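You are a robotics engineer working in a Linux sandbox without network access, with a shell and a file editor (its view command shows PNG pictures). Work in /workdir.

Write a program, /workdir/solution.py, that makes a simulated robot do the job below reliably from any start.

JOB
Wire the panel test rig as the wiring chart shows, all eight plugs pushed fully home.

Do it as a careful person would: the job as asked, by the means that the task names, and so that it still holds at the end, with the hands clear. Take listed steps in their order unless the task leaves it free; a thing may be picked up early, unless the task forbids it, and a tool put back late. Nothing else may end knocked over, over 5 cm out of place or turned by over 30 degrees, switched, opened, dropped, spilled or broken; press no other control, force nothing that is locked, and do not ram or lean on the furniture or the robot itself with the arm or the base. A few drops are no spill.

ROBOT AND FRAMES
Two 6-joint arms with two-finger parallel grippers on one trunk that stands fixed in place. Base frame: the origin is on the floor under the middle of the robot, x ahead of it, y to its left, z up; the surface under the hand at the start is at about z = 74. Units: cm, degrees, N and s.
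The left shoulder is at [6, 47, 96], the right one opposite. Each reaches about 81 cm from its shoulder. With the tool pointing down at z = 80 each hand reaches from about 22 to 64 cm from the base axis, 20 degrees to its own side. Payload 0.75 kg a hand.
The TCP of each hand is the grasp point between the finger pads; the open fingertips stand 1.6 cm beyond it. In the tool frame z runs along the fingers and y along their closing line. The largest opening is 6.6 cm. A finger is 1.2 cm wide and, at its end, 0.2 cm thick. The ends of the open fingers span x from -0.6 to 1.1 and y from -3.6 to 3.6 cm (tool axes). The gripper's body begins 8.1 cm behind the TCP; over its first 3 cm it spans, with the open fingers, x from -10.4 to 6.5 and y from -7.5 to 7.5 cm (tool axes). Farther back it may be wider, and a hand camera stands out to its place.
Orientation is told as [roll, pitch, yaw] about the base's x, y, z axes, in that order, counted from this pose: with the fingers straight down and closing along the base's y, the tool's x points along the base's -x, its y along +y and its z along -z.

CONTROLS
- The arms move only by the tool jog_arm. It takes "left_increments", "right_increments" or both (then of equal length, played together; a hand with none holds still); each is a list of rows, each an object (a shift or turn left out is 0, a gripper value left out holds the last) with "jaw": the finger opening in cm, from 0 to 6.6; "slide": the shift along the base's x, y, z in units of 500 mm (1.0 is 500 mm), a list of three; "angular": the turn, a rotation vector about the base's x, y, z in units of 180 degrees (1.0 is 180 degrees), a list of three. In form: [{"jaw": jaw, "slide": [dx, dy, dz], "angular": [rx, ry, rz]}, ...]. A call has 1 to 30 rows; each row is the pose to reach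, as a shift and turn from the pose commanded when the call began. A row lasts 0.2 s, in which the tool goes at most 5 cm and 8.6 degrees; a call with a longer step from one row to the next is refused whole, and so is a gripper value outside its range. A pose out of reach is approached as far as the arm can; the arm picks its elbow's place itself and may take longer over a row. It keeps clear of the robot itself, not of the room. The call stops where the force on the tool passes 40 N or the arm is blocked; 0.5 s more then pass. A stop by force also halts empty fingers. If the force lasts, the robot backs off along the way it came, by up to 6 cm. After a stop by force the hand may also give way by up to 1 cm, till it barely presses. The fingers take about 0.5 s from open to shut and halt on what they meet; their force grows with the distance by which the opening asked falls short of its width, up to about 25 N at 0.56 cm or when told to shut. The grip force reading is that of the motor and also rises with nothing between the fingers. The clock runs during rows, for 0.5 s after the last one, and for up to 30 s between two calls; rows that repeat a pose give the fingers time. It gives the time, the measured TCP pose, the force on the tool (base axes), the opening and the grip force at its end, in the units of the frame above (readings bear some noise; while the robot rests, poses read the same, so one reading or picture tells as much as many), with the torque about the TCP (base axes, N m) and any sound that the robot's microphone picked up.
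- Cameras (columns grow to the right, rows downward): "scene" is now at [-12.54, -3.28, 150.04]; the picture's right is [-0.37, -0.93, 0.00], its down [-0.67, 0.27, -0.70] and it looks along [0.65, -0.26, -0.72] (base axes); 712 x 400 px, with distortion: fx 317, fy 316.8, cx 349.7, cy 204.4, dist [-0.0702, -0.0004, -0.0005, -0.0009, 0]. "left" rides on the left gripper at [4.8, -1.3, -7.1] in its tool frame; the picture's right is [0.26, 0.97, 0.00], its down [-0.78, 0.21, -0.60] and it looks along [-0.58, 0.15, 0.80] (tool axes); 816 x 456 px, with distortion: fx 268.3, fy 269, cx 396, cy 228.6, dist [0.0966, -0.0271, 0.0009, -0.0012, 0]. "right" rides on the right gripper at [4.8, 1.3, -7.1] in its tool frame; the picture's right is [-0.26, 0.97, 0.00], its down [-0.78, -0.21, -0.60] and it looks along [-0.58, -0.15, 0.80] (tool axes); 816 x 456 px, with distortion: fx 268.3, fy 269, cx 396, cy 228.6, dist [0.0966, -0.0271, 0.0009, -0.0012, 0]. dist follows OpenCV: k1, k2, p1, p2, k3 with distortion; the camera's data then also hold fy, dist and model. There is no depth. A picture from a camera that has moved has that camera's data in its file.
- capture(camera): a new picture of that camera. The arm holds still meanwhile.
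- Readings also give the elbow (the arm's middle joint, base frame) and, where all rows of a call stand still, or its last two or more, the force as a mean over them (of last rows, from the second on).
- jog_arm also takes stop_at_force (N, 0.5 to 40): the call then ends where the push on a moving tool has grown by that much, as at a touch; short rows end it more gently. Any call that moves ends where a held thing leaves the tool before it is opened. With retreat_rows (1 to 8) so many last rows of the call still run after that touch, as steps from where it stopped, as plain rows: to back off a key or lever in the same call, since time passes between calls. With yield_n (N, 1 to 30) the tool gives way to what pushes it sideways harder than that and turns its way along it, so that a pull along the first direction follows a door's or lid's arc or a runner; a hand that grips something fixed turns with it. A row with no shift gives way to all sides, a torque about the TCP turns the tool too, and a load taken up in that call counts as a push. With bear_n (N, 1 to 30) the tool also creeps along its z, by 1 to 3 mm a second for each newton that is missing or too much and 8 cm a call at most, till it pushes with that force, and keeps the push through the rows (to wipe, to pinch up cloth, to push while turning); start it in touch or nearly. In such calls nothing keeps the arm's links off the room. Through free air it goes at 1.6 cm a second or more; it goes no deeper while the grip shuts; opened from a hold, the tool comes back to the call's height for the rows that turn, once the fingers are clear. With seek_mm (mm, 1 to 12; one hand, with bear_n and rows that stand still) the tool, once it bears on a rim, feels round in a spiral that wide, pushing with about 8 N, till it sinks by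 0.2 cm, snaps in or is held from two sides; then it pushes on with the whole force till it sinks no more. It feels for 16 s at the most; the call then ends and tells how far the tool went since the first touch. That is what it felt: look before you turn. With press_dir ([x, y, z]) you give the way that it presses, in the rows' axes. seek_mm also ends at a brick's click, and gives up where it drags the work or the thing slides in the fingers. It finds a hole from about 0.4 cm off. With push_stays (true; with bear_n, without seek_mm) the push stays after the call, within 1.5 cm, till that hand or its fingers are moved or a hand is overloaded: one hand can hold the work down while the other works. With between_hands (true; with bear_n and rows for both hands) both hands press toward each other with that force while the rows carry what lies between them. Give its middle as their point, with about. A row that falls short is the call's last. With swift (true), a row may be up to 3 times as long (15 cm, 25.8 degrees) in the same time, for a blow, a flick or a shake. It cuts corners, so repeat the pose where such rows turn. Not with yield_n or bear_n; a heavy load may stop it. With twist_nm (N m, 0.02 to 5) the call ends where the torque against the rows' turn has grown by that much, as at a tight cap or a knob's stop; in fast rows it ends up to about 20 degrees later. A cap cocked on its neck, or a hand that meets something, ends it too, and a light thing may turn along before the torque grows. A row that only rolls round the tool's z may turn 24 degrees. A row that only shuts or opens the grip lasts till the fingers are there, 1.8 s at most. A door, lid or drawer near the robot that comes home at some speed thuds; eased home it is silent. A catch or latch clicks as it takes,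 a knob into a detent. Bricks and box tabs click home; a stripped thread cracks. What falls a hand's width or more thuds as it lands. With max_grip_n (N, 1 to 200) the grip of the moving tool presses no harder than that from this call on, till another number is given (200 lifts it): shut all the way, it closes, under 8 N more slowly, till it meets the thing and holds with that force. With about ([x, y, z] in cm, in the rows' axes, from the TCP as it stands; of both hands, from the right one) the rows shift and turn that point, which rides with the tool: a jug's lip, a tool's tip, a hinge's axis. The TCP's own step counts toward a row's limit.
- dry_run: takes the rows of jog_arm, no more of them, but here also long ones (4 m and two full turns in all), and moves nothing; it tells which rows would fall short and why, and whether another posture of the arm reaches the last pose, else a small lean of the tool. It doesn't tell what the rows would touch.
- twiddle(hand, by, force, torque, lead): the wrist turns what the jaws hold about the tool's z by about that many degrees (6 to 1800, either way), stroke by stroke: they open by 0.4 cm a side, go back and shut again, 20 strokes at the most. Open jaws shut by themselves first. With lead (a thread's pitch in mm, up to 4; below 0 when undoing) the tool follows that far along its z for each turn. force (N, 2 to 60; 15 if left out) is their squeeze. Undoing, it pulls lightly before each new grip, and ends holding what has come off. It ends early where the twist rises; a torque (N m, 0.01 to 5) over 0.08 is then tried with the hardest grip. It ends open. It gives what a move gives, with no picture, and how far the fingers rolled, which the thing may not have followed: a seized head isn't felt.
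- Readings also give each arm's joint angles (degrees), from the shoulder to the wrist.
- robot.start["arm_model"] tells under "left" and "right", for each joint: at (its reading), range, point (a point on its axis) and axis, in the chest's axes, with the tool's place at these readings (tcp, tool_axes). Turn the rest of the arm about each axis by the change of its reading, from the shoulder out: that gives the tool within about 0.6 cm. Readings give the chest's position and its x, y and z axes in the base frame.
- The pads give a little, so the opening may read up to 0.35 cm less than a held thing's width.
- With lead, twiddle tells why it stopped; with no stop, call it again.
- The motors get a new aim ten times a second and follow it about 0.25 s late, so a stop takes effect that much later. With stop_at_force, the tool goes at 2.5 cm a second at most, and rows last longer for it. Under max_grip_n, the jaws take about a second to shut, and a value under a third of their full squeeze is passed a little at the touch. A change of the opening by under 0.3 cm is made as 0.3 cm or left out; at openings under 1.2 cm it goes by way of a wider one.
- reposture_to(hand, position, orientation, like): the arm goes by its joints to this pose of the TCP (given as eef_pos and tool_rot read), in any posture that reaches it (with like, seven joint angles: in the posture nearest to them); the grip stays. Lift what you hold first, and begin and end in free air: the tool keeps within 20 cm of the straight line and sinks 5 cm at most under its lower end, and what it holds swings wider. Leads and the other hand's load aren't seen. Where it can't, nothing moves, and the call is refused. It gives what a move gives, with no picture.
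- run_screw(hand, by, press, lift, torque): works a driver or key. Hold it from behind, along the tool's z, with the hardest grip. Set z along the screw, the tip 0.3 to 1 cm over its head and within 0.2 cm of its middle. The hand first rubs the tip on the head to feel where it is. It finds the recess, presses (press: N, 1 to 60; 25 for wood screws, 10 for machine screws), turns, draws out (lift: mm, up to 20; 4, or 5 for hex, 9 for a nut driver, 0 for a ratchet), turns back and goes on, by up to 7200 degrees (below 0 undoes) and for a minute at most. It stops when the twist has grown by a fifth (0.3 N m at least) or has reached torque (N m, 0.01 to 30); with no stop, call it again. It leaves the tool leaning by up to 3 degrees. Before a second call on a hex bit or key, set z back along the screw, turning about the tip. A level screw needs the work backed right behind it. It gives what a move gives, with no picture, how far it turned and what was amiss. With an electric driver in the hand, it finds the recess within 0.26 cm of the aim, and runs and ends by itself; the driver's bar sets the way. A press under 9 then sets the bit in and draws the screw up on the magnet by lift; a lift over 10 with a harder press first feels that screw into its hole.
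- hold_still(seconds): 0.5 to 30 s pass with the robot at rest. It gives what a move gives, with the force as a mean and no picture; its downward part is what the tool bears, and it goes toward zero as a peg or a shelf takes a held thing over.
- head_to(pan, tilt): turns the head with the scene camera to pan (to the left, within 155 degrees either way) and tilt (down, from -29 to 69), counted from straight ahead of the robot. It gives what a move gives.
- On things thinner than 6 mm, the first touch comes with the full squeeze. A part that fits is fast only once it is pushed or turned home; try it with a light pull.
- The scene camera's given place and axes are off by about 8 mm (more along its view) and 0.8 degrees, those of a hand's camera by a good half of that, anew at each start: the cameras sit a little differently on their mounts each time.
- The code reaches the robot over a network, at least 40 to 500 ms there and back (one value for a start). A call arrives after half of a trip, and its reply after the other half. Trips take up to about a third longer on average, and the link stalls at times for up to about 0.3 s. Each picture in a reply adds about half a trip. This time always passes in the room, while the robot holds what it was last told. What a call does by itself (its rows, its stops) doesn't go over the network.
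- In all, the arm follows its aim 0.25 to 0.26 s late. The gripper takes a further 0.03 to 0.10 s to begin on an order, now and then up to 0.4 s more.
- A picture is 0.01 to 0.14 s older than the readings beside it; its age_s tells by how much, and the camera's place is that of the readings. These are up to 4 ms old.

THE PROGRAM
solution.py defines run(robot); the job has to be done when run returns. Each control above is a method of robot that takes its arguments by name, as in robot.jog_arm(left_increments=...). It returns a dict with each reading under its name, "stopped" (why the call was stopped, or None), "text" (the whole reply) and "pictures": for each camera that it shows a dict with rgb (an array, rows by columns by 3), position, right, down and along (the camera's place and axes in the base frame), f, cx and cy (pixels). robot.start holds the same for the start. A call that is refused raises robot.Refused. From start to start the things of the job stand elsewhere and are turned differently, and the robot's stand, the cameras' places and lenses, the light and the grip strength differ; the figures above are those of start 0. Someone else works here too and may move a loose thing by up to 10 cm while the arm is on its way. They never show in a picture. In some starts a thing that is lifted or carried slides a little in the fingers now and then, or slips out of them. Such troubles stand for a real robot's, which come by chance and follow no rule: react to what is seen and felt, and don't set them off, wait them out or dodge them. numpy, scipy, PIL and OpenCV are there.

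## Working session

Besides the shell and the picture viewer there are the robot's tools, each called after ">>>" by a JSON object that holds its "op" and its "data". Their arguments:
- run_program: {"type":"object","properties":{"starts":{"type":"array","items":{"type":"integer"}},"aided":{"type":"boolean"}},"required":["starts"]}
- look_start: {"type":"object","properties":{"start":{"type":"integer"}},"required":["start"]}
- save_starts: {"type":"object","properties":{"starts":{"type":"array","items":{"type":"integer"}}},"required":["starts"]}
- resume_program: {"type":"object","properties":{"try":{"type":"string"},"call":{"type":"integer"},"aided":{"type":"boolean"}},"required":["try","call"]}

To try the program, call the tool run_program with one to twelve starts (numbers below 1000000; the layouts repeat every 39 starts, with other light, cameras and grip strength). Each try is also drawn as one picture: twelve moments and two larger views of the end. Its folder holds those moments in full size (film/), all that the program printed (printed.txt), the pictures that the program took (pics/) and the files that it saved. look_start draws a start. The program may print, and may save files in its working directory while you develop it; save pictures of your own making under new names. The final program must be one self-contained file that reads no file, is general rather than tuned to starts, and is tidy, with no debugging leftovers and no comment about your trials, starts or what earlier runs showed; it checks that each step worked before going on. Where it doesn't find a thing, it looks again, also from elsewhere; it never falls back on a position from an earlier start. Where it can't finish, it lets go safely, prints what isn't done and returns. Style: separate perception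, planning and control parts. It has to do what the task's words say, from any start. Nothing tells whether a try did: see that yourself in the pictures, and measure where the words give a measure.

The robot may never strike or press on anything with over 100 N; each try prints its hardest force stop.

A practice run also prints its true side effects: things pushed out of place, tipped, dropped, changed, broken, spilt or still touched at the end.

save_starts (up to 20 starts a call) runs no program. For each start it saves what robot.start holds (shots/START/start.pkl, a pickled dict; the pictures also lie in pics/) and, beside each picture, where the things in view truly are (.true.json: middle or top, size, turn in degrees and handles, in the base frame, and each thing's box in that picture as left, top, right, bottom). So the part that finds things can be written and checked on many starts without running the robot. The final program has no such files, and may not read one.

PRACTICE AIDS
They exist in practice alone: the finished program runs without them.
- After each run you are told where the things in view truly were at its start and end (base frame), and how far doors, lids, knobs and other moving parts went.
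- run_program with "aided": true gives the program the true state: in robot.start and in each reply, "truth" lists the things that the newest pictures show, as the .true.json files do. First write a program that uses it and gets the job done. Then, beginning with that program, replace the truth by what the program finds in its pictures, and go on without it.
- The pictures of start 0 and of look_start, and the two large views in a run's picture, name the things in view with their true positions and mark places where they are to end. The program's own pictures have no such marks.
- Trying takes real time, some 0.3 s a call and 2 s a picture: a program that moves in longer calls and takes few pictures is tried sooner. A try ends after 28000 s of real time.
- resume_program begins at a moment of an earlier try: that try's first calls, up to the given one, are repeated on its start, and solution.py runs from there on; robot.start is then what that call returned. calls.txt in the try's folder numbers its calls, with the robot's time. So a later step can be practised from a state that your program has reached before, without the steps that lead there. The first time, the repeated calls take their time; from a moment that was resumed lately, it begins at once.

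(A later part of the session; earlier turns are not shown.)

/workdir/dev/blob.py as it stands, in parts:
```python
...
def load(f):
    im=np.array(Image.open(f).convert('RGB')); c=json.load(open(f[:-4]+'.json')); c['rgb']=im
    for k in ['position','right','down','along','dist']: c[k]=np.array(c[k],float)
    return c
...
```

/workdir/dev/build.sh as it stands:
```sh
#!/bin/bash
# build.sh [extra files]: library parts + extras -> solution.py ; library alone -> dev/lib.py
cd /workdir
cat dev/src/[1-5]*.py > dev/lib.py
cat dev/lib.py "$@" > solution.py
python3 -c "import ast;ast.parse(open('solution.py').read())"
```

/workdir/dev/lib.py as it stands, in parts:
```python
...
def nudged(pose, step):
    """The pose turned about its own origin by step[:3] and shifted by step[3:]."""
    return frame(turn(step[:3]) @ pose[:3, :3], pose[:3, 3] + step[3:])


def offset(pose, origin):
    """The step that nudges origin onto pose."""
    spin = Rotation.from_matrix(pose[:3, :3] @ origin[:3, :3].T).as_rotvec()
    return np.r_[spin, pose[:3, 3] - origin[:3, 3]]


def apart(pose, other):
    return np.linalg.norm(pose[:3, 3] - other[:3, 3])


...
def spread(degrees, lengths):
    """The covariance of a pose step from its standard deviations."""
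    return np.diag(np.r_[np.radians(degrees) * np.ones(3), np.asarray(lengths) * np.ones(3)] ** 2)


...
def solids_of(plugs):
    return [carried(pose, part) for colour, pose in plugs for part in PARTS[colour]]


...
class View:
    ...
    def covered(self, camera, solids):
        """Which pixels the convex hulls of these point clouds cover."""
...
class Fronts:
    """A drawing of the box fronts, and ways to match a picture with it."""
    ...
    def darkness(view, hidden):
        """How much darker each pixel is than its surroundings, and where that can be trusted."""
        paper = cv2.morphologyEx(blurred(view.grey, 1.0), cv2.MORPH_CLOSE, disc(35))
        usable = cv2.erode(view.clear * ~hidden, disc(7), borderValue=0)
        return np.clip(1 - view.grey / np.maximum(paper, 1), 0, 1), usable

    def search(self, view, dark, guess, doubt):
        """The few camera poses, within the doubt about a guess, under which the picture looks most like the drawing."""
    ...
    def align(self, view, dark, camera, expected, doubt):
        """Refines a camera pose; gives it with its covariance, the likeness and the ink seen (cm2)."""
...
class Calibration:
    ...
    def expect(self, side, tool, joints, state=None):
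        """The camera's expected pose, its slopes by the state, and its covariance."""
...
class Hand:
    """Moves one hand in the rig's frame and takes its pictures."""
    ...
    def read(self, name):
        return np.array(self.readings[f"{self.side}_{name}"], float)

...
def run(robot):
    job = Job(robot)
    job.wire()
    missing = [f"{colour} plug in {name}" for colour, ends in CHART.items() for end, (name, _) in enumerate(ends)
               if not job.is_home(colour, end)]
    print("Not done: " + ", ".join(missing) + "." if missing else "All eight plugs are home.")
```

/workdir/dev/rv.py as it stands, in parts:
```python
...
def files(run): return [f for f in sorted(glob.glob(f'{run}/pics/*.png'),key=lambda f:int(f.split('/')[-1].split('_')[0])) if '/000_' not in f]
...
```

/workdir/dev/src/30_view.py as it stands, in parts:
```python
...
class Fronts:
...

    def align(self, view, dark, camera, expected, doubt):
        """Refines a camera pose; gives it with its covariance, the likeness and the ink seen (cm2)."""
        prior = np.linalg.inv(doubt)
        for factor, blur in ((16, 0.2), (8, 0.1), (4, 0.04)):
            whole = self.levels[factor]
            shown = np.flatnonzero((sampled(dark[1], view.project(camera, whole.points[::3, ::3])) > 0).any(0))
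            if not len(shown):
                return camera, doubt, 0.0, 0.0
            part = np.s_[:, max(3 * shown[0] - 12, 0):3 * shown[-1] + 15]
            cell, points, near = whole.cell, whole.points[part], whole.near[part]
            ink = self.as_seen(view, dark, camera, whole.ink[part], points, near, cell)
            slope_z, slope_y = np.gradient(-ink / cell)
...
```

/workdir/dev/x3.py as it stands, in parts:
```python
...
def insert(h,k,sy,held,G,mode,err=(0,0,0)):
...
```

View /workdir/runs/017_start50/film.png

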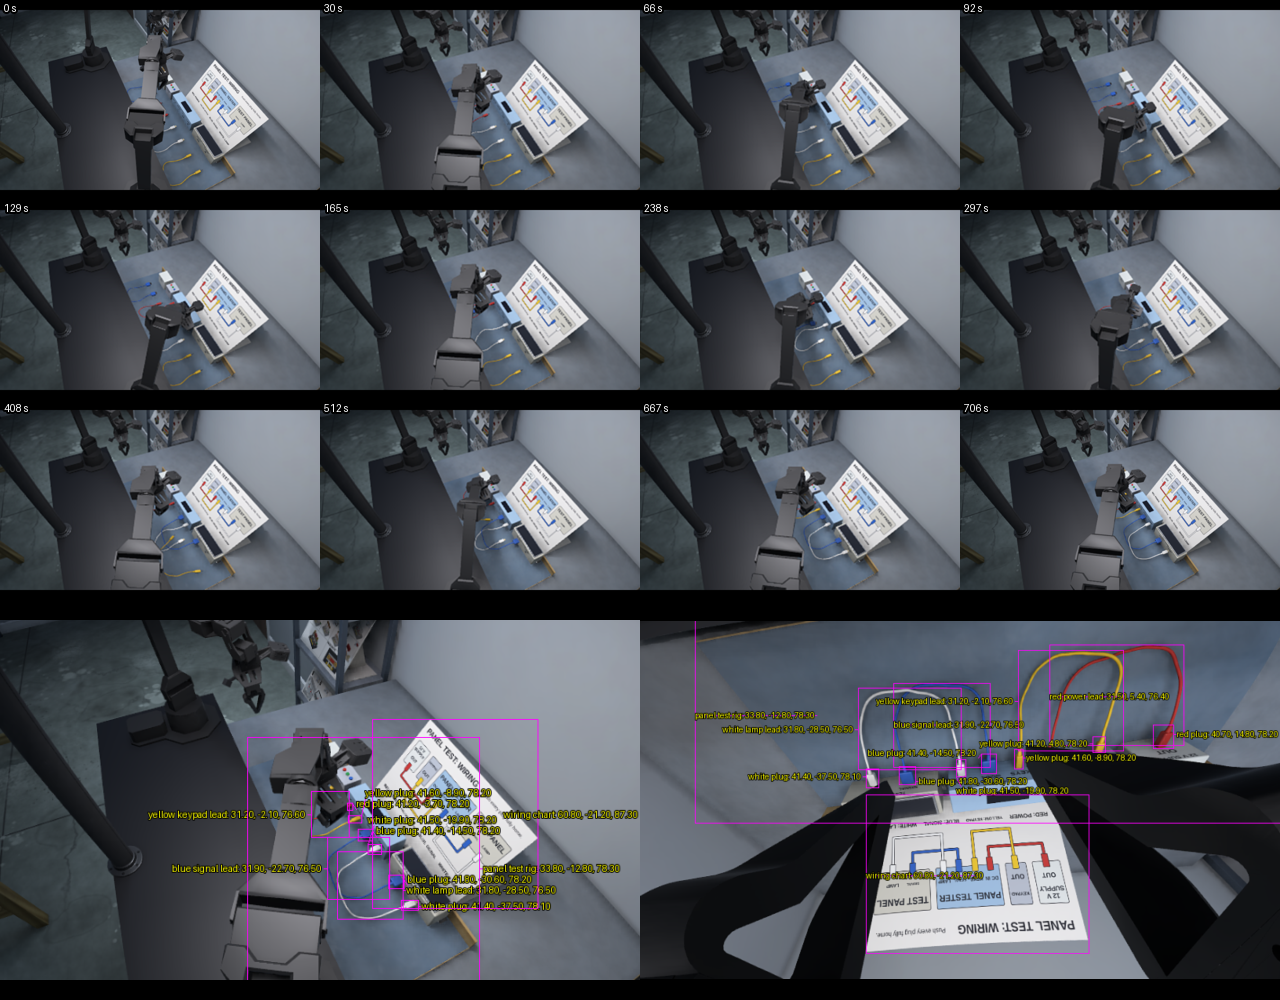

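```bash
cd /workdir && grep -n -A60 "MOVE red left lean 20 (-1" runs/017_start58/printed.txt | head -75 | cut -c1-220; grep -B8 -A12 "press False" runs/017_start58/printed.txt | cut -c1-250 | head -60
```

```text
117:MOVE red left lean 20 (-15.28 27.45 0.65 | 0.2 0.0 60.5) -> (0.00 27.50 3.20 | -15.0 0.0 0.0) end 0
118-   #220 pic48 l like 0.000 ink 0.0 [0. 0. 0. 0. 0. 0.] NOT LOCATED
119-   hover (-15.18 27.42 0.65 | 0.1 0.0 59.6) q1.00 TRUE (-15.95 26.30 0.60|60 90) (-1.45 9.00 3.20|0 91)
120-Setback: the fingers do not hold the red plug.
121-   #230 pic49 l like 0.962 ink 3.1 [-0.03 -0.01  0.02  0.   -0.01  0.01] 
122-   #231 pic50 r like 0.924 ink 9.6 [ 0.02  0.04  0.02 -0.    0.01 -0.  ] 
123-#231 t=417 pic50 survey r(-15.4,27.5,60,q1.0) r(-15.6,27.7,64,q1.0) y(-6.5,-31.5,-0,q1.0) y(-6.5,-22.6,-1,q1.0) w(-6.4,-13.5,2,q0.7)
124:MOVE red left lean 20 (-15.56 27.72 0.65 | 0.2 0.0 63.6) -> (0.00 27.50 3.20 | -15.0 0.0 0.0) end 0
125-   #233 pic51 l like 0.000 ink 0.0 [0. 0. 0. 0. 0. 0.] NOT LOCATED
126-   hover (-15.33 27.54 0.65 | -0.1 0.0 62.9) q1.00 TRUE (-16.25 26.50 0.60|63 90) (-1.45 9.00 3.20|0 91)
127-   #237 took gap 1.19 held [ 0.   -0.82  0.    0.31  0.   -0.96]
128-   #240 pic52 l like 0.990 ink 2.6 [-0.09 -0.06 -0.05  0.07 -0.08 -0.  ] 
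129-   heldfit q0.97
130-Setback: the red plug has slid in the fingers.
131-   #251 pic53 l like 0.955 ink 3.1 [ 0.05  0.09 -0.01 -0.02  0.01  0.  ] 
132-   #252 pic54 r like 0.928 ink 9.7 [-0.04  0.02 -0.03  0.   -0.01 -0.01] 
133-#252 t=461 pic54 survey r(-15.8,27.4,62,q0.9) r(-15.9,27.6,66,q1.0) y(-6.5,-31.5,-1,q1.0) y(-6.5,-22.6,-2,q1.0) w(-6.4,-13.5,3,q0.7)
134:MOVE red left lean 20 (-15.95 27.57 0.65 | 0.2 0.1 65.6) -> (0.00 27.50 3.20 | -15.0 0.0 0.0) end 0
135-Setback: a pose is out of the left hand's reach.
136-   #257 pic55 l like 0.951 ink 3.1 [ 0.02 -0.01  0.    0.    0.    0.  ] 
137-   #258 pic56 r like 0.926 ink 9.7 [-0.01 -0.   -0.02  0.   -0.   -0.  ] 
138-#258 t=468 pic56 survey r(-15.8,27.4,61,q0.8) r(-15.9,27.6,65,q1.0) y(-6.5,-31.5,-1,q1.0) y(-6.5,-22.6,-1,q1.0) w(-6.4,-13.5,3,q0.7)
139-MOVE red left lean 0 (-15.94 27.57 0.65 | 0.2 0.1 65.4) -> (-7.68 32.68 0.65 | 0.0 0.0 29.3) end None
140-   #260 pic57 l like 0.000 ink 0.0 [0. 0. 0. 0. 0. 0.] NOT LOCATED
141-   hover (-15.96 27.54 0.65 | 0.0 0.0 64.8) q1.00 TRUE (-16.55 26.30 0.60|65 90) (-1.45 9.00 3.20|0 91)
142-   #264 took gap 1.19 held [ 0.   -0.03  0.   -0.02  0.    0.08]
143-   #270 pic58 l like 0.964 ink 3.0 [-0.01  0.03 -0.01 -0.01 -0.01  0.01] 
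144-   #271 pic59 r like 0.921 ink 9.8 [ 0.03  0.04  0.02 -0.    0.01 -0.01] 
145-#271 t=495 pic59 survey r(-8.3,33.5,57,q1.0) r(-8.3,33.6,59,q1.0) y(-6.5,-31.5,-1,q1.0) y(-6.5,-22.5,-1,q1.0) w(-6.4,-13.5,3,q0.7)
146-MOVE red left lean 30 (-8.32 33.58 0.65 | 0.1 0.0 58.8) -> (0.00 27.50 3.20 | -15.0 0.0 0.0) end 0
147-   #273 pic60 l like 0.994 ink 2.6 [-0.13 -0.36  0.03 -0.08  0.11 -0.1 ] 
148-   hover (-8.30 33.53 0.65 | -0.1 0.1 58.0) q1.00 TRUE (-9.15 32.30 0.60|58 90) (-1.45 9.00 3.20|0 91)
149-   #277 took gap 1.21 held [ 0.   -0.18  0.   -0.08  0.   -0.02]
150-   #280 pic61 l like 0.990 ink 2.9 [ 0.03  0.21  0.15 -0.02 -0.02  0.08] 
151-   heldfit q1.00
152-   held change [ 0.11 -5.72 -0.05  0.07 -0.    0.04] plug (-2.52 27.83 2.71 | -14.8 -4.9 1.7) TRUE (-4.05 27.80 2.60|1 94) (-1.45 9.00 3.20|0 91)
153-   creep (-1.27 27.45 3.24)   creep (-1.12 27.46 3.33)   creep (-0.89 27.47 3.19)   before press (-0.89 27.47 3.19 | -15.0 -0.2 -0.2) F 8
154-   #291 press True -0.85/6 -0.74/13 -0.65/10 -0.55/17 -0.37/17 0.07/24* 0.06/-4 (0.06 27.46 3.19 | -15.6 -0.9 -0.2) 1.19
155-   #295 pic62 l like 0.992 ink 5.6 [-0.03  0.16 -0.07  0.02  0.07 -0.  ] 
156-   inspect red (0.02 27.51 3.18 | -11.4 0.5 0.2) q1.00 TRUE (-1.45 27.50 3.20|0 90) (-1.35 9.00 3.20|0 91)
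157-   #297 pic63 l like 0.952 ink 1.8 [-0.02 -0.1   0.03  0.02 -0.    0.01] 
158-   #298 pic64 r like 0.922 ink 9.8 [-0.01  0.02  0.09  0.03 -0.02 -0.01] 
159-#298 t=542 pic64 survey y(-6.5,-31.5,-0,q1.0) y(-6.5,-22.5,-1,q1.0) w(-6.4,-13.5,3,q0.7)
160-MOVE yellow right lean 20 (-6.54 -22.53 0.60 | -0.0 0.0 -1.1) -> (-10.10 -9.47 0.60 | 0.0 0.0 22.1) end None
161-   #300 pic65 r like 0.990 ink 5.7 [ 0.01  0.05  0.1   0.01 -0.03 -0.02] 
162-   hover (-6.51 -22.51 0.60 | -0.4 0.1 -0.9) q0.99 TRUE (-7.65 -22.50 0.60|0 90) (-7.65 -31.50 0.60|0 90)
163-   #304 took gap 1.1 held [ 0.    0.73  0.   -0.42  0.   -0.27]
164-   #310 pic66 l like 0.967 ink 1.9 [ 0.   -0.02  0.    0.    0.    0.01] 
165-   #311 pic67 r like 0.926 ink 8.4 [ 0.01 -0.03 -0.05  0.    0.    0.  ] 
166-#311 t=568 pic67 survey y(-6.5,-31.6,-22,q1.0) y(-10.1,-9.5,24,q1.0) w(-6.4,-13.5,2,q0.7)
167-MOVE yellow right lean 20 (-6.54 -31.63 0.60 | -0.0 0.1 -22.5) -> (-15.04 -18.33 0.60 | 0.0 0.0 -13.5) end None
168-   #313 pic68 r like 0.994 ink 1.4 [-0.01 -0.05  0.05 -0.02 -0.01 -0.  ] 
169-   hover (-6.52 -31.62 0.60 | -0.4 0.1 -21.3) q0.98 TRUE (-11.15 -9.90 0.70|25 87) (-7.55 -31.20 0.60|-21 90)
170-   #317 took gap 1.1 held [ 0.   -0.05  0.   -0.1   0.    0.08]
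171-   #323 pic69 l like 0.958 ink 1.8 [ 0.01  0.02 -0.03 -0.    0.    0.  ] 
172-   #324 pic70 r like 0.917 ink 7.9 [ 0.13  0.02  0.04  0.    0.03 -0.01] 
173-#324 t=595 pic70 survey y(-10.2,-9.9,2,q1.0) y(-15.0,-18.4,-13,q0.9) w(-6.4,-13.5,2,q0.7)
174-MOVE yellow right lean 20 (-10.16 -9.87 0.60 | -0.1 0.0 2.0) -> (-15.13 8.59 0.60 | 0.0 0.0 24.7) end None
175-   #326 pic71 r like 0.979 ink 4.9 [-0.08  0.08 -0.13 -0.02 -0.01 -0.  ] 
176-   hover (-10.17 -9.74 0.60 | -0.4 0.1 3.7) q0.99 TRUE (-11.35 -9.80 0.60|4 88) (-16.05 -18.30 0.60|-12 90)
177-   #330 took gap 1.1 held [ 0.    0.42  0.   -0.42  0.   -0.22]
178-   #336 pic72 l like 0.960 ink 1.9 [ 0.05  0.04 -0.01 -0.01  0.01  0.  ] 
179-   #337 pic73 r like 0.927 ink 8.0 [-0.04 -0.04 -0.01  0.   -0.01  0.01] 
180-#337 t=621 pic73 survey y(-15.0,-18.5,-37,q0.7) y(-15.1,9.0,35,q1.0) w(-6.4,-13.5,2,q0.6)
181-MOVE yellow right lean 20 (-14.97 -18.53 0.60 | -0.0 0.0 -36.8) -> (0.00 3.80 3.20 | 0.0 0.0 0.0) end 1
182-   #339 pic74 r like 0.983 ink 5.7 [-0.04  0.03  0.01  0.01 -0.04 -0.03] 
183-   hover (-15.01 -18.58 0.60 | -0.5 0.1 -37.0) q0.98 TRUE (-16.15 8.30 0.60|35 90) (-15.85 -17.90 0.60|-36 90)
184-   #343 took gap 1.1 held [ 0.    0.24  0.   -0.16  0.    0.02]
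185-   #346 pic75 r like 0.987 ink 3.5 [ 0.07 -0.06 -0.02  0.02  0.03  0.  ] 
186-   heldfit q1.00
187-   held change [-0.09 -2.28  0.13  0.01  0.01 -0.04] plug (-2.95 4.15 2.97 | 0.0 -2.4 0.7) TRUE (-16.05 8.40 0.60|32 90) (-4.05 4.10 2.90|1 92)
188-   creep (-1.77 3.85 3.17)   creep (-1.41 3.75 3.16)   creep (-1.22 3.80 3.23)   before press (-1.22 3.80 3.23 | -0.0 -0.3 0.1) F 6
189-   #359 ['heard: snap', 'stopped in row 3 (right hand): the force on the tool passed its limit at 40 N (the readings are from after the stop); the commanded pose is now the measured one']
190-   #360 press True -1.20/8 -1.14/11 -1.05/13 -0.93/15 -0.60/20 -0.46/24 -0.39/25 -0.19/31 0.07/-7* 0.06/-7 (0.06 3.84 3.28 | 0.1 0.2 -0.0) 1.1
191-   #364 pic76 r like 0.975 ink 13.1 [-0.    0.11  0.08 -0.04 -0.05  0.06] 
MOVE white right lean 20 (-6.49 -4.54 0.60 | -0.1 0.0 -0.7) -> (0.00 -7.20 3.20 | 0.0 0.0 0.0) end 0
   #45 pic14 r like 0.989 ink 6.6 [ 0.    0.13  0.16  0.04  0.01 -0.03] 
   hover (-6.50 -4.50 0.59 | -0.1 0.3 -0.1) q1.00 TRUE (-7.95 -4.50 0.60|0 90) (-7.95 -13.50 0.60|0 90)
   #49 took gap 1.5 held [ 0.    0.42  0.   -0.2   0.   -0.15]
   #52 pic15 r like 0.990 ink 5.1 [-0.04 -0.23 -0.06 -0.03  0.03 -0.01] 
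   heldfit q0.79
   held change [ 0.02 -5.51  0.09  0.1   0.    0.05] plug (-2.20 -7.12 3.09 | -0.1 -5.8 0.3) TRUE (-3.65 -7.10 3.00|0 90) (-7.95 -13.50 0.60|0 90)
   creep (-1.25 -7.51 3.18)   creep (-0.94 -7.09 3.24)   creep (-0.79 -7.08 3.19)   before press (-0.79 -7.08 3.19 | 0.2 -0.0 -0.0) F 5
   #65 press False -0.66/7 -0.61/14 -0.51/12 -0.44/21 -0.40/24 -0.34/18 -0.30/25 -0.20/31 -0.08/3 (-0.08 -7.18 3.27 | -0.0 -0.0 0.2) 1.5
   #68 pic16 r like 0.991 ink 5.0 [-0.03 -0.14  0.05 -0.04  0.02 -0.02] 
   heldfit q0.87
   held change [-0.03  5.17 -0.29 -0.19 -0.    0.02] plug (-2.67 -6.81 4.21 | 0.3 4.2 0.2) TRUE (-3.95 -6.80 4.30|0 86) (-7.85 -13.50 0.60|2 90)
   creep (-1.14 -7.27 3.19)   creep (-1.04 -7.11 3.15)   creep (-0.98 -7.16 3.18)   before press (-0.98 -7.16 3.18 | -0.0 0.3 0.0) F 12
   #78 press True -0.76/6 -0.68/17 -0.56/18 -0.48/18 -0.09/20* -0.06/4 (-0.06 -7.18 3.21 | -0.1 -0.3 -0.1) 1.5
   #82 pic17 r like 0.987 ink 15.5 [ 0.02  0.31 -0.04 -0.02 -0.04  0.04] 
   inspect white (-0.05 -7.20 3.22 | 4.5 -0.6 0.1) q0.86 TRUE (-1.45 -7.20 3.20|0 91) (-7.85 -13.50 0.60|3 90)
   #84 pic18 l like 0.973 ink 2.6 [-0.   -0.01 -0.01 -0.01 -0.01  0.  ] 
   #85 pic19 r like 0.939 ink 10.4 [ 0.07 -0.11 -0.1   0.03  0.02  0.01] 
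#85 t=142 pic19 survey r(-6.5,13.4,-7,q1.0) b(-6.4,22.5,-0,q0.7) b(-6.4,31.4,-1,q0.9) r(-6.4,13.6,-3,q1.0) y(-6.5,-31.5,-0,q1.0) y(-6.5,-22.5,-1,q1.0) b(-6.4,31.5,0,q0.9) b(-6.4,22.5,-0,q0.7) w(-6.5,-13.5,2,q0.6)
MOVE blue left lean 20 (-6.42 31.50 0.60 | -0.2 0.1 0.1) -> (-12.57 28.43 0.60 | 0.0 0.0 17.9) end None
   #87 pic20 l like 0.990 ink 3.1 [-0.23 -0.09 -0.22  0.11 -0.04 -0.1 ] 
--
MOVE yellow right lean 20 (-14.78 10.53 0.60 | -0.0 -0.0 41.5) -> (0.00 17.50 3.20 | 30.0 0.0 0.0) end 0
   #369 pic79 r like 0.970 ink 9.0 [-0.05  0.1   0.09 -0.05 -0.05 -0.02] 
   hover (-14.82 10.53 0.60 | -0.4 0.0 40.9) q0.96 TRUE (-15.65 9.70 0.60|41 90) (-1.15 3.80 3.20|0 89)
   #373 took gap 1.1 held [ 0.    0.25  0.   -0.11  0.   -0.09]
   #376 pic80 r like 0.994 ink 4.0 [-0.    0.22  0.05  0.05 -0.01  0.01] 
   heldfit q1.00
   held change [-0.03  0.19  0.02  0.08  0.   -0.09] plug (-2.50 17.71 3.10 | 29.7 0.3 0.6) TRUE (-3.65 17.70 3.10|0 90) (-1.15 3.80 3.20|0 90)
   creep (-1.83 17.48 3.13)   creep (-1.50 17.52 3.26)   creep (-1.32 17.59 3.18)   before press (-1.32 17.59 3.18 | 29.7 0.3 0.7) F 12
   #388 press False -1.29/5 -1.29/5 -1.05/5 -0.99/18 -0.63/13 -0.51/30 -0.32/36 -0.27/2 (-0.27 17.57 3.17 | 30.0 0.1 0.1) 1.1
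   #391 pic81 r like 0.993 ink 4.5 [ 0.02 -0.03  0.1  -0.01  0.   -0.01] 
   heldfit q1.00
   held change [-0.03 -2.16 -0.04 -0.02 -0.    0.03] plug (-3.02 17.84 4.68 | 30.8 -2.5 -1.2) TRUE (-4.25 17.90 4.70|0 91) (-1.15 3.80 3.20|0 90)
   creep (-1.67 17.63 3.26)   creep (-1.59 17.38 3.07)   creep (-1.17 17.51 3.21)   before press (-1.17 17.51 3.21 | 29.6 -0.3 0.5) F 9
   #401 press True -1.12/9 -0.95/12 -0.66/14 -0.42/23 -0.06/19* 0.08/-4 (0.08 17.55 3.23 | 30.3 -0.4 -0.1) 1.1
   #405 pic82 r like 0.990 ink 4.5 [-0.02  0.07 -0.04  0.   -0.03 -0.01] 
   inspect yellow (0.04 17.51 3.19 | 28.6 0.4 0.0) q1.00 TRUE (-1.15 17.50 3.20|0 90) (-1.15 3.80 3.20|0 90)
   #407 pic83 l like 0.962 ink 1.9 [ 0.03 -0.01 -0.01  0.    0.03  0.01] 
   #408 pic84 r like 0.899 ink 7.7 [ 0.06 -0.12  0.    0.02  0.02  0.01] 
#408 t=740 pic84 survey y(-14.1,16.7,66,q0.5) w(-6.4,-13.5,2,q0.7)
MOVE white right lean 20 (-6.44 -13.55 0.60 | -0.0 0.1 2.4) -> (0.00 -25.00 3.20 | 0.0 0.0 0.0) end 1
   #410 pic85 r like 0.987 ink 3.7 [-0.02 -0.02  0.07 -0.08  0.04  0.01] 
```

```bash
cd /workdir && head -22 runs/017_start52/printed.txt | cut -c1-200; python3 dev/rv.py 017_start52 2 1.0 3 4 7 8 11 12
```

```text
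   #5 pic2 r like 0.977 ink 10.7 [ 0.39 -1.29  3.64 -7.51  5.78 -0.19] 
   #5 pic2 r like 0.985 ink 11.1 [ 0.06 -0.15 -0.01 -0.48 -0.03  0.04] 
   #10 pic4 l like 0.718 ink 5.1 [0. 0. 0. 0. 0. 0.] NOT LOCATED
   #10 pic4 l like 0.988 ink 2.7 [0. 0. 0. 0. 0. 0.] NOT LOCATED
   #10 pic4 l like 0.718 ink 5.1 [0. 0. 0. 0. 0. 0.] NOT LOCATED
Setback: the left camera does not find the rig.
   #20 pic6 r like 0.984 ink 9.9 [ 0.11 -0.97  4.02 -7.62  5.73 -0.18] 
   #20 pic6 r like 0.987 ink 8.8 [ 0.06 -0.03 -0.18 -0.45  0.01  0.09] 
   #25 pic8 l like 0.671 ink 6.1 [0. 0. 0. 0. 0. 0.] NOT LOCATED
   #25 pic8 l like 0.991 ink 1.8 [0. 0. 0. 0. 0. 0.] NOT LOCATED
   #25 pic8 l like 0.672 ink 6.1 [0. 0. 0. 0. 0. 0.] NOT LOCATED
Setback: the left camera does not find the rig.
   #35 pic10 r like 0.985 ink 12.3 [ 0.27 -1.62  3.7  -7.54  5.72 -0.21] 
   #35 pic10 r like 0.983 ink 8.0 [ 0.06 -0.18 -0.18 -0.42  0.    0.04] 
   #40 pic12 l like 0.982 ink 10.7 [-3.17  2.63  2.82  0.8   0.33  0.14] 
   #40 pic12 l like 0.980 ink 5.6 [ 0.01  0.03 -0.04  0.04  0.01  0.02] 
rig (57.55 -17.49 75.06 | 0.0 0.0 0.1) true (56.75 -17.50 75.00 | 0.0 0.0 0.0)
   #42 pic13 l like 0.957 ink 6.4 [ 0.03  0.05 -0.1  -0.06  0.06  0.01] 
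   #43 pic14 r like 0.966 ink 9.9 [ 0.16  0.07  0.19 -0.04 -0.01  0.03] 
#43 t=80 pic14 survey r(-6.5,4.5,0,q1.0) r(-6.5,13.5,-1,q1.0) b(-6.4,22.5,-0,q0.8) b(-6.4,31.5,0,q1.0) w(-6.4,-4.5,-0,q1.0) r(-6.5,13.5,0,q0.8) r(-6.5,4.6,1,q1.0) y(-6.5,-31.5,-1,q1.0) y(-6.5,-22.5,-1
   #44 pic15 l like 0.958 ink 6.6 [-0.05 -0.09  0.    0.   -0.    0.01] 
   #45 pic16 r like 0.966 ink 9.9 [ 0.03 -0.02  0.03 -0.    0.   -0.  ] 
```

View /workdir/view/a.png

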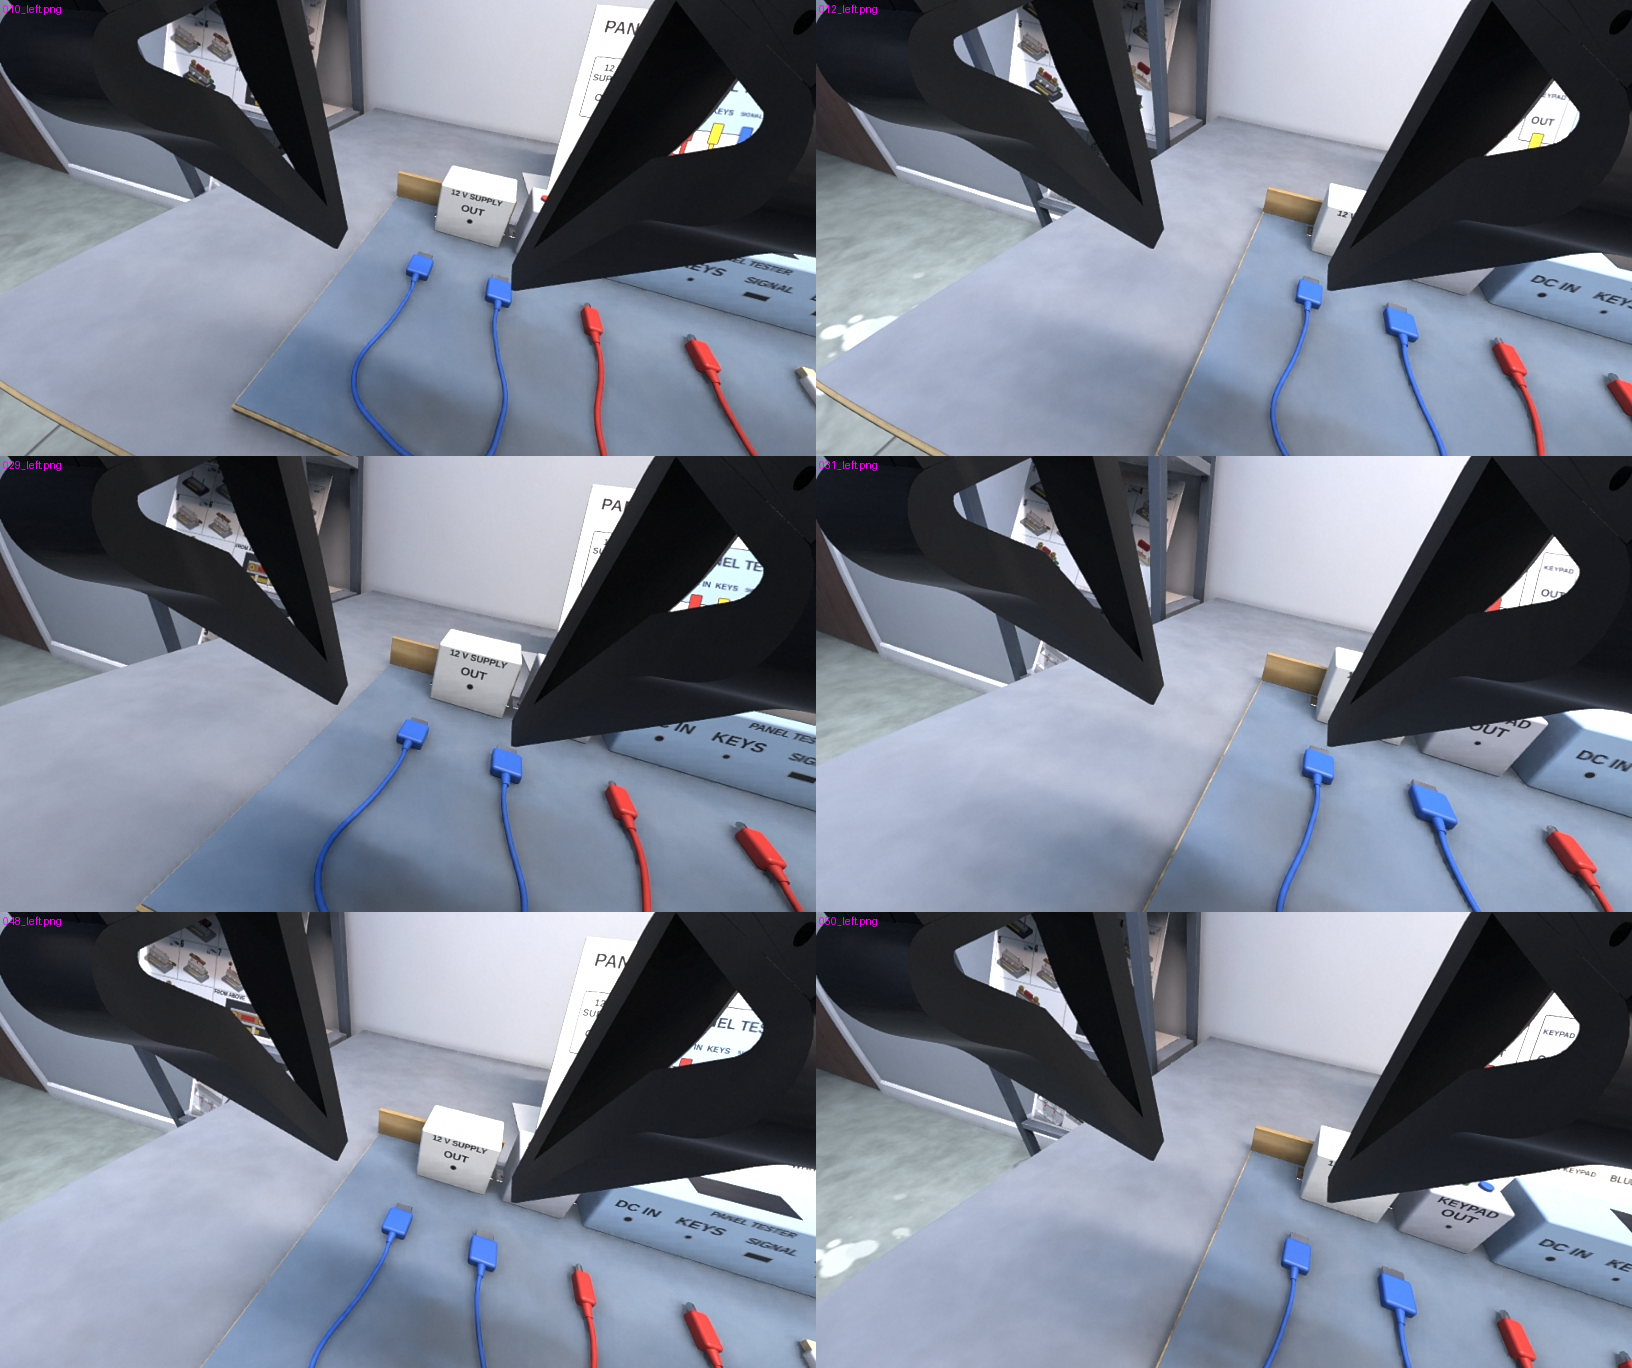

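```bash
cd /workdir && cat > dev/replay.py <<'E'
"""Replays a logged try through the library up to a picture number; hooks can look inside."""
import sys,glob,pickle,time; sys.path.insert(0,'dev')
import lib
from lib import *
from PIL import Image
np.set_printoptions(suppress=True,precision=2,linewidth=220)
class Stop(BaseException): pass
class Fake:
    class Refused(Exception): pass
    def __init__(s,run,last=999):
        s.log=pickle.load(open(run+'/log.pkl','rb')); s.start=s.log[0][2]; s.i=0; s.pics=0; s.last=last
        s.files=[f for f in sorted(glob.glob(f'{run}/pics/*.png'),key=lambda f:int(f.split('/')[-1].split('_')[0])) if '/000_' not in f]
    def __getattr__(s,name):
        def f(**kw):
            s.i+=1
            if s.i>=len(s.log): raise Stop()
            n,_,o=s.log[s.i]
            if n!=name: print('DIVERGED at',s.i,n,name); raise Stop()
            if n=='capture':
                s.pics+=1
                if s.pics>s.last: raise Stop()
                for p in o['pictures'].values(): p['rgb']=np.array(Image.open(s.files[s.pics-1]).convert('RGB'))
            return o
        return f
def deg(d): return np.r_[np.degrees(d[:3]),d[3:]]
def grab(run,pics):
    """The inputs of every locate call on these pictures."""
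    R=Fake(run,max(pics)); out=[]; orig=Hand.locate
    def loc(h,view,tool,joints,plugs):
        if R.pics in pics:
            e,_,d=h.calibration.expect(h.side,tool,joints); out.append((R.pics,view,e,d,list(plugs)))
        return orig(h,view,tool,joints,plugs)
    Hand.locate=loc
    try: lib.run(R)
    except Stop: pass
    Hand.locate=orig
    return out
E
cat > dev/t23.py <<'E'
from replay import *
C=grab('runs/017_start52',[4,8])+grab('runs/017_start50',[2,72])
pickle.dump(C,open('dev/hard.pkl','wb'))
F=Fronts()
for pic,view,e,d,plugs in C:
    dark=F.darkness(view,view.covered(e,solids_of(plugs))); G=F.search(view,dark,e,d); print('pic',pic,'sd',deg(np.sqrt(np.diag(d))))
    for g in G:
        c,cov,l,ink=F.align(view,dark,g,e,d); c2,_,l2,ink2=F.align(view,dark,c,e,d); print('   ',deg(offset(g,e)),deg(offset(c,e)),'%.2f %.1f'%(l,ink),deg(offset(c2,e)),'%.2f'%l2)
E
cd dev && cd .. && PYTHONPATH=dev python3 dev/t23.py
```

```text
Traceback (most recent call last):
  File "/workdir/dev/t23.py", line 1, in <module>
    from replay import *
  File "/workdir/dev/replay.py", line 3, in <module>
    import lib
  File "/workdir/dev/lib.py", line 10, in <module>
    import cv2
ModuleNotFoundError: No module named 'cv2'
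```

```bash
cd /workdir && echo $PYTHONPATH; python3 dev/t23.py
```

```text
Setback: the left camera does not find the rig.
Setback: the left camera does not find the rig.
pic 4 sd [3.81 2.95 3.81 1.85 1.33 1.65]
    [-5.73 -0.    5.73 -3.    0.96 -2.08] [-4.41  3.24  7.18 -2.13 -0.37  0.19] 0.72 5.1 [-4.41  3.24  7.18 -2.13 -0.37  0.19] 0.72
    [-5.73 -0.    5.73 -2.    0.16 -2.56] [-4.45  3.3   6.87 -1.43 -0.67 -0.14] 0.70 5.1 [-4.45  3.3   6.87 -1.42 -0.67 -0.14] 0.70
    [-5.73 -0.    5.73 -4.    2.08 -1.6 ] [-4.43  3.23  7.51 -3.08  0.15  0.64] 0.63 5.1 [-4.41  3.24  7.18 -2.13 -0.37  0.19] 0.72
    [-5.73 -0.    5.73 -1.   -0.8  -3.04] [-4.55  3.36  6.24 -0.26 -1.07 -0.68] 0.70 5.0 [-4.54  3.36  6.24 -0.26 -1.07 -0.68] 0.70
pic 4 sd [3.71 2.95 3.88 1.93 1.33 1.42]
    [-2.86 -0.    5.73 -3.    0.48  0.  ] [-3.06  1.88  3.72  0.32  0.16 -0.14] 0.99 2.7 [-3.06  1.88  3.72  0.32  0.16 -0.14] 0.99
    [-5.73 -0.    0.    3.    1.28 -3.36] [-3.06  1.88  3.72  0.32  0.16 -0.14] 0.99 2.7 [-3.06  1.88  3.72  0.32  0.16 -0.14] 0.99
    [-2.86 -0.    5.73 -2.   -0.48 -0.48] [-3.06  1.88  3.72  0.32  0.16 -0.14] 0.99 2.7 [-3.06  1.88  3.72  0.32  0.16 -0.14] 0.99
    [-2.86 -0.    5.73 -1.   -1.28 -1.12] [-3.06  1.88  3.72  0.32  0.16 -0.14] 0.99 2.7 [-3.06  1.88  3.72  0.32  0.16 -0.14] 0.99
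pic 4 sd [3.81 2.96 3.82 1.85 1.33 1.65]
    [-5.73 -0.    5.73 -3.    0.96 -2.08] [-4.41  3.25  7.18 -2.13 -0.37  0.19] 0.72 5.1 [-4.41  3.25  7.18 -2.13 -0.37  0.19] 0.72
    [-5.73 -0.    5.73 -2.    0.16 -2.56] [-4.45  3.3   6.87 -1.43 -0.67 -0.14] 0.70 5.1 [-4.45  3.3   6.87 -1.42 -0.67 -0.14] 0.70
    [-5.73 -0.    5.73 -4.    2.08 -1.6 ] [-4.43  3.23  7.51 -3.07  0.15  0.64] 0.63 5.1 [-4.41  3.25  7.18 -2.13 -0.37  0.19] 0.72
    [-5.73 -0.    5.73 -1.   -0.8  -3.04] [-4.55  3.36  6.24 -0.26 -1.07 -0.68] 0.70 5.0 [-4.54  3.36  6.24 -0.26 -1.07 -0.68] 0.70
pic 8 sd [3.88 2.64 3.97 1.84 1.4  1.64]
    [-2.86  0.    5.73 -3.    1.12 -0.48] [-2.4   1.69  4.75 -0.77  0.43  0.  ] 0.67 6.1 [-2.74  2.44  3.42  0.79  0.5  -0.18] 0.98
    [-2.86  0.    5.73 -4.    1.92  0.  ] [-2.28  1.64  5.16 -1.14  0.33  0.12] 0.67 6.1 [-2.44  1.7   4.55 -0.56  0.44 -0.07] 0.67
    [-5.73 -0.    5.73 -2.    0.8  -2.4 ] [-4.96  3.71  7.5  -1.94 -0.11 -0.07] 0.63 5.8 [-4.96  3.71  7.5  -1.94 -0.11 -0.07] 0.63
    [-2.86  0.    5.73 -2.    0.32 -0.8 ] [-2.44  1.7   4.55 -0.55  0.43 -0.07] 0.66 6.1 [-2.74  2.44  3.42  0.79  0.5  -0.18] 0.98
pic 8 sd [3.81 2.52 4.08 1.92 1.4  1.4 ]
    [-5.73  0.    0.    3.    1.76 -3.04] [-2.72  1.8   4.23  0.25  0.39 -0.12] 0.99 1.8 [-2.72  1.8   4.23  0.25  0.39 -0.12] 0.99
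    [-2.86  0.    5.73 -3.    1.44 -0.16] [-2.72  1.8   4.23  0.25  0.39 -0.12] 0.99 1.8 [-2.72  1.8   4.23  0.25  0.39 -0.12] 0.99
    [-2.86  0.    5.73 -1.   -0.32 -0.96] [-2.72  1.8   4.23  0.25  0.39 -0.12] 0.99 1.8 [-2.72  1.8   4.23  0.25  0.39 -0.12] 0.99
    [-5.73 -0.    5.73 -1.    0.32 -2.4 ] [-2.72  1.8   4.23  0.25  0.39 -0.12] 0.99 1.8 [-2.72  1.8   4.23  0.25  0.39 -0.12] 0.99
pic 8 sd [3.89 2.64 3.97 1.84 1.4  1.64]
    [-2.86  0.    5.73 -3.    1.12 -0.48] [-2.4   1.69  4.75 -0.77  0.43  0.  ] 0.67 6.1 [-2.74  2.44  3.42  0.79  0.5  -0.18] 0.98
    [-2.86  0.    5.73 -4.    1.92  0.  ] [-2.28  1.64  5.16 -1.14  0.33  0.13] 0.67 6.1 [-2.44  1.7   4.55 -0.56  0.44 -0.07] 0.67
    [-5.73 -0.    5.73 -2.    0.8  -2.4 ] [-4.96  3.72  7.5  -1.94 -0.11 -0.07] 0.63 5.8 [-4.96  3.72  7.51 -1.94 -0.11 -0.07] 0.63
    [-2.86  0.    5.73 -2.    0.32 -0.8 ] [-2.44  1.71  4.55 -0.55  0.43 -0.07] 0.66 6.1 [-2.74  2.44  3.42  0.79  0.5  -0.18] 0.98
pic 2 sd [ 3.82  2.96  6.11 10.08 10.26  1.68]
    [-5.73  0.   -5.73 10.    4.   -1.12] [-3.73 -0.82 -3.85  9.27  3.02 -0.85] 0.53 20.2 [-2.32 -0.18 -2.68  9.51  2.16 -0.76] 0.61
    [0.   0.   0.   8.   1.44 1.12] [ 0.77 -2.9  -0.26  7.45  0.88  0.05] 0.80 22.8 [ 0.26 -2.47 -0.68  7.78  1.13 -0.07] 0.98
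    [-5.73  0.   -5.73  9.    4.64  0.16] [-5.04 -2.23 -5.03  8.26  4.06 -0.46] 0.43 20.6 [-3.61 -1.77 -3.84  8.36  3.26 -0.3 ] 0.48
    [-5.73  0.   -5.73 11.    3.04 -2.56] [-4.44  1.47 -4.11 11.12  2.26 -1.97] 0.50 20.0 [-3.59  1.54 -3.47 10.94  1.91 -1.67] 0.56
pic 2 sd [ 3.62  3.02  6.18 10.1  10.25  1.34]
    [0.   0.   0.   9.   0.96 0.  ] [-0.25 -2.22 -0.41  7.9   1.03 -0.05] 0.98 17.0 [-0.25 -2.22 -0.41  7.9   1.03 -0.05] 0.98
    [0.   0.   0.   8.   1.28 1.28] [ 0.74 -2.27  0.36  7.76  0.47  0.08] 0.79 16.9 [-0.25 -2.22 -0.41  7.9   1.03 -0.05] 0.98
    [ 0.    0.    0.   10.    1.12 -1.44] [-2.32 -0.77 -1.95  8.72  2.15 -0.15] 0.70 16.9 [-0.25 -2.22 -0.41  7.9   1.03 -0.05] 0.98
    [0.   0.   0.   7.   0.32 0.8 ] [ 0.7  -2.22  0.9   6.53 -0.19 -0.11] 0.40 16.9 [ 0.79 -2.12  0.98  6.58 -0.26 -0.1 ] 0.39
pic 2 sd [0.22 0.26 0.15 0.55 0.07 0.29]
    [ 0.    0.    0.   -1.    0.32  0.64] [ 0.09 -0.09 -0.03 -0.51  0.   -0.03] 0.98 22.8 [ 0.09 -0.09 -0.03 -0.51  0.   -0.03] 0.98
    [ 0.    0.    0.    0.   -0.16 -0.64] [ 0.09 -0.09 -0.03 -0.51  0.   -0.03] 0.98 22.8 [ 0.09 -0.09 -0.03 -0.51  0.   -0.03] 0.98
    [ 0.    0.    0.    1.   -0.64 -0.16] [ 0.12 -0.05  0.    0.61 -0.05  0.35] 0.09 21.3 [ 0.12 -0.06 -0.01  0.59 -0.05  0.36] 0.10
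pic 72 sd [0.14 0.17 1.94 1.52 1.35 0.04]
    [ 0.    0.    0.   -4.   -1.6   0.48] [-0.09  0.07 -0.59 -3.39 -0.59 -0.03] 0.38 6.4 [-0.12  0.09 -1.   -3.43 -0.31 -0.04] 0.40
    [ 0.    0.    0.   -2.    0.16  0.48] [ 0.02 -0.03 -1.26 -1.58  0.42 -0.02] 0.73 6.0 [ 0.02 -0.03 -1.26 -1.58  0.42 -0.02] 0.73
    [ 0.    0.    0.   -3.   -0.8  -0.32] [-0.12  0.08 -1.01 -3.43 -0.32 -0.04] 0.40 6.4 [-0.12  0.09 -1.03 -3.43 -0.3  -0.04] 0.40
    [ 0.    0.    0.   -1.    0.32 -0.48] [ 0.02 -0.03 -1.26 -1.58  0.42 -0.02] 0.73 6.0 [ 0.02 -0.03 -1.26 -1.58  0.42 -0.02] 0.73
```

```bash
cd /workdir && cat > dev/t24.py <<'E'
from replay import *
import rv
F=Fronts(); rng=np.random.default_rng(0)
C=pickle.load(open('dev/hard.pkl','rb')); DL=C[0][3]; DR=C[6][3]
cases=[]
for rn in sorted(glob.glob('runs/01[457]*')):
    for i in (1,2,3,4):
        v=rv.view(rn,i); dark=F.darkness(v,~np.ones(v.grey.shape,bool)); c,cov,l,ink=F.align(v,dark,v.pose,v.pose,spread(.5,.3))
        if l>.9: cases.append((rn,i,v,c,ink))
pickle.dump(cases,open('dev/findcases.pkl','wb'))
print([(c[0][5:],c[1],round(c[4],1)) for c in cases])
E
python3 dev/t24.py
cat > dev/t25.py <<'E'
from replay import *
F=Fronts(); rng=np.random.default_rng(0)
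C=pickle.load(open('dev/hard.pkl','rb')); DL=C[0][3]; DR=C[6][3]
cases=pickle.load(open('dev/findcases.pkl','rb')); t=time.time(); res=[]
for rn,i,v,c,ink in cases:
    d=DR if i<3 else DL; o=''
    for k in range(2):
        s=rng.multivariate_normal(np.zeros(6),d)*(0.7 if i<3 else 1); e=nudged(c,-s)
        cam,cov,l,ink2=F.match(v,e,d,[])[:4]; ok=apart(cam,c)<.7; res.append((ok,l,ink2))
        if not ok or l<.9: print(rn[5:],i,deg(s),'%.2f %.1f/%.1f'%(l,ink2,ink),deg(offset(cam,c)))
print(sum(r[0] and r[1]>.87 for r in res),len(res),'%.1fs each'%((time.time()-t)/len(res)))
for pic,view,e,d,plugs in C: print(pic,'%.2f %.1f'%F.match(view,e,d,solids_of(plugs))[2:4],end=' | ')
E
python3 - <<'E'
p='/workdir/dev/src/30_view.py'; s=open(p).read()
s=s.rstrip('\n')+'''

    def match(self, view, expected, doubt, solids):
        """The camera pose that fits a view best, its covariance, the likeness, the ink seen and if it was searched for."""
        dark = self.darkness(view, view.covered(expected, solids))
        guesses = self.search(view, dark, expected, doubt)
        fit = max((self.align(view, dark, guess, expected, doubt) for guess in guesses), key=lambda fit: fit[2])
        if len(guesses) > 1:
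            fit = self.align(view, self.darkness(view, view.covered(fit[0], solids)), fit[0], expected, doubt)
        return *fit, len(guesses) > 1


'''
open(p,'w').write(s)
E
dev/build.sh; python3 dev/t25.py
```

```text
[('014_start37', 1, np.float32(9.7)), ('014_start37', 2, np.float32(12.0)), ('014_start37', 3, np.float32(10.1)), ('014_start37', 4, np.float32(8.8)), ('015_start0', 1, np.float32(12.2)), ('015_start0', 2, np.float32(12.5)), ('015_start0', 3, np.float32(3.1)), ('015_start11', 2, np.float32(17.0)), ('015_start11', 3, np.float32(10.5)), ('015_start11', 4, np.float32(7.2)), ('015_start21', 1, np.float32(15.2)), ('015_start21', 2, np.float32(16.0)), ('015_start21', 3, np.float32(10.5)), ('015_start21', 4, np.float32(11.9)), ('017_start39', 1, np.float32(11.5)), ('017_start39', 2, np.float32(12.2)), ('017_start39', 3, np.float32(3.1)), ('017_start50', 1, np.float32(22.8)), ('017_start50', 2, np.float32(17.0)), ('017_start50', 3, np.float32(11.2)), ('017_start50', 4, np.float32(7.5)), ('017_start52', 1, np.float32(10.1)), ('017_start52', 2, np.float32(10.8)), ('017_start58', 1, np.float32(12.8)), ('017_start58', 2, np.float32(12.0)), ('017_start58', 3, np.float32(3.1))]
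017_start50 1 [-1.74  1.04  2.39 16.24 -1.77 -0.89] 0.48 23.0/22.8 [ 4.53 -4.26  3.99 -4.06 -1.58  1.74]
017_start50 2 [-2.23 -4.62 12.5  -3.95  0.25 -1.03] 0.31 11.7/17.0 [  1.1    3.07 -13.58   0.04   3.34  -0.03]
017_start52 1 [-3.03 -0.17 -2.95 16.83  5.15 -0.75] 0.26 15.4/10.1 [  3.22  -1.15   1.45 -25.35  -6.43   1.47]
49 52 2.6s each
4 0.72 5.1 | 4 0.99 2.7 | 4 0.72 5.1 | 8 0.67 6.1 | 8 0.99 1.8 | 8 0.67 6.1 | 2 0.98 22.8 | 2 0.98 17.0 | 2 0.98 22.8 | 72 0.98 4.4 | 
```

```bash
cd /workdir && sed -i 's/for factor, blur in ((16, 0.2), (8, 0.1), (4, 0.04)):/for factor, blur in ((16, 0.5), (16, 0.3), (16, 0.2), (8, 0.1), (4, 0.04))[-stages:]:/; s/def align(self, view, dark, camera, expected, doubt):/def align(self, view, dark, camera, expected, doubt, stages=3):/; s/fit = max((self.align(view, dark, guess, expected, doubt) for guess in guesses), key=lambda fit: fit\[2\])/stages = 3 if len(guesses) == 1 else 5\n        fit = max((self.align(view, dark, guess, expected, doubt, stages) for guess in guesses), key=lambda fit: fit[2])/' dev/src/30_view.py && dev/build.sh && python3 dev/t25.py
```

```text
015_start0 3 [ 3.64 -3.97 -3.16  1.47  1.19  2.46] 0.72 4.6/3.1 [-2.5  -0.59  3.64  0.46 -1.19 -0.84]
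017_start50 1 [-1.74  1.04  2.39 16.24 -1.77 -0.89] 0.51 23.0/22.8 [ 4.27 -4.01  3.78 -3.74 -1.59  1.56]
017_start50 2 [-2.23 -4.62 12.5  -3.95  0.25 -1.03] 0.30 11.8/17.0 [  1.43   2.58 -13.52  -0.37   3.13   0.12]
017_start52 1 [-3.03 -0.17 -2.95 16.83  5.15 -0.75] 0.25 15.4/10.1 [  3.23  -0.98   1.23 -24.68  -6.47   1.41]
017_start58 3 [  4.5   -6.9  -13.96   2.59   0.26   0.29] 0.43 3.0/3.1 [-6.88  3.9   8.95 -1.7  -1.39  1.19]
47 52 2.6s each
4 0.98 5.2 | 4 0.99 2.7 | 4 0.98 5.2 | 8 0.99 6.1 | 8 0.99 1.8 | 8 0.99 6.1 | 2 0.98 22.8 | 2 0.98 17.0 | 2 0.98 22.8 | 72 0.98 4.4 | 
```

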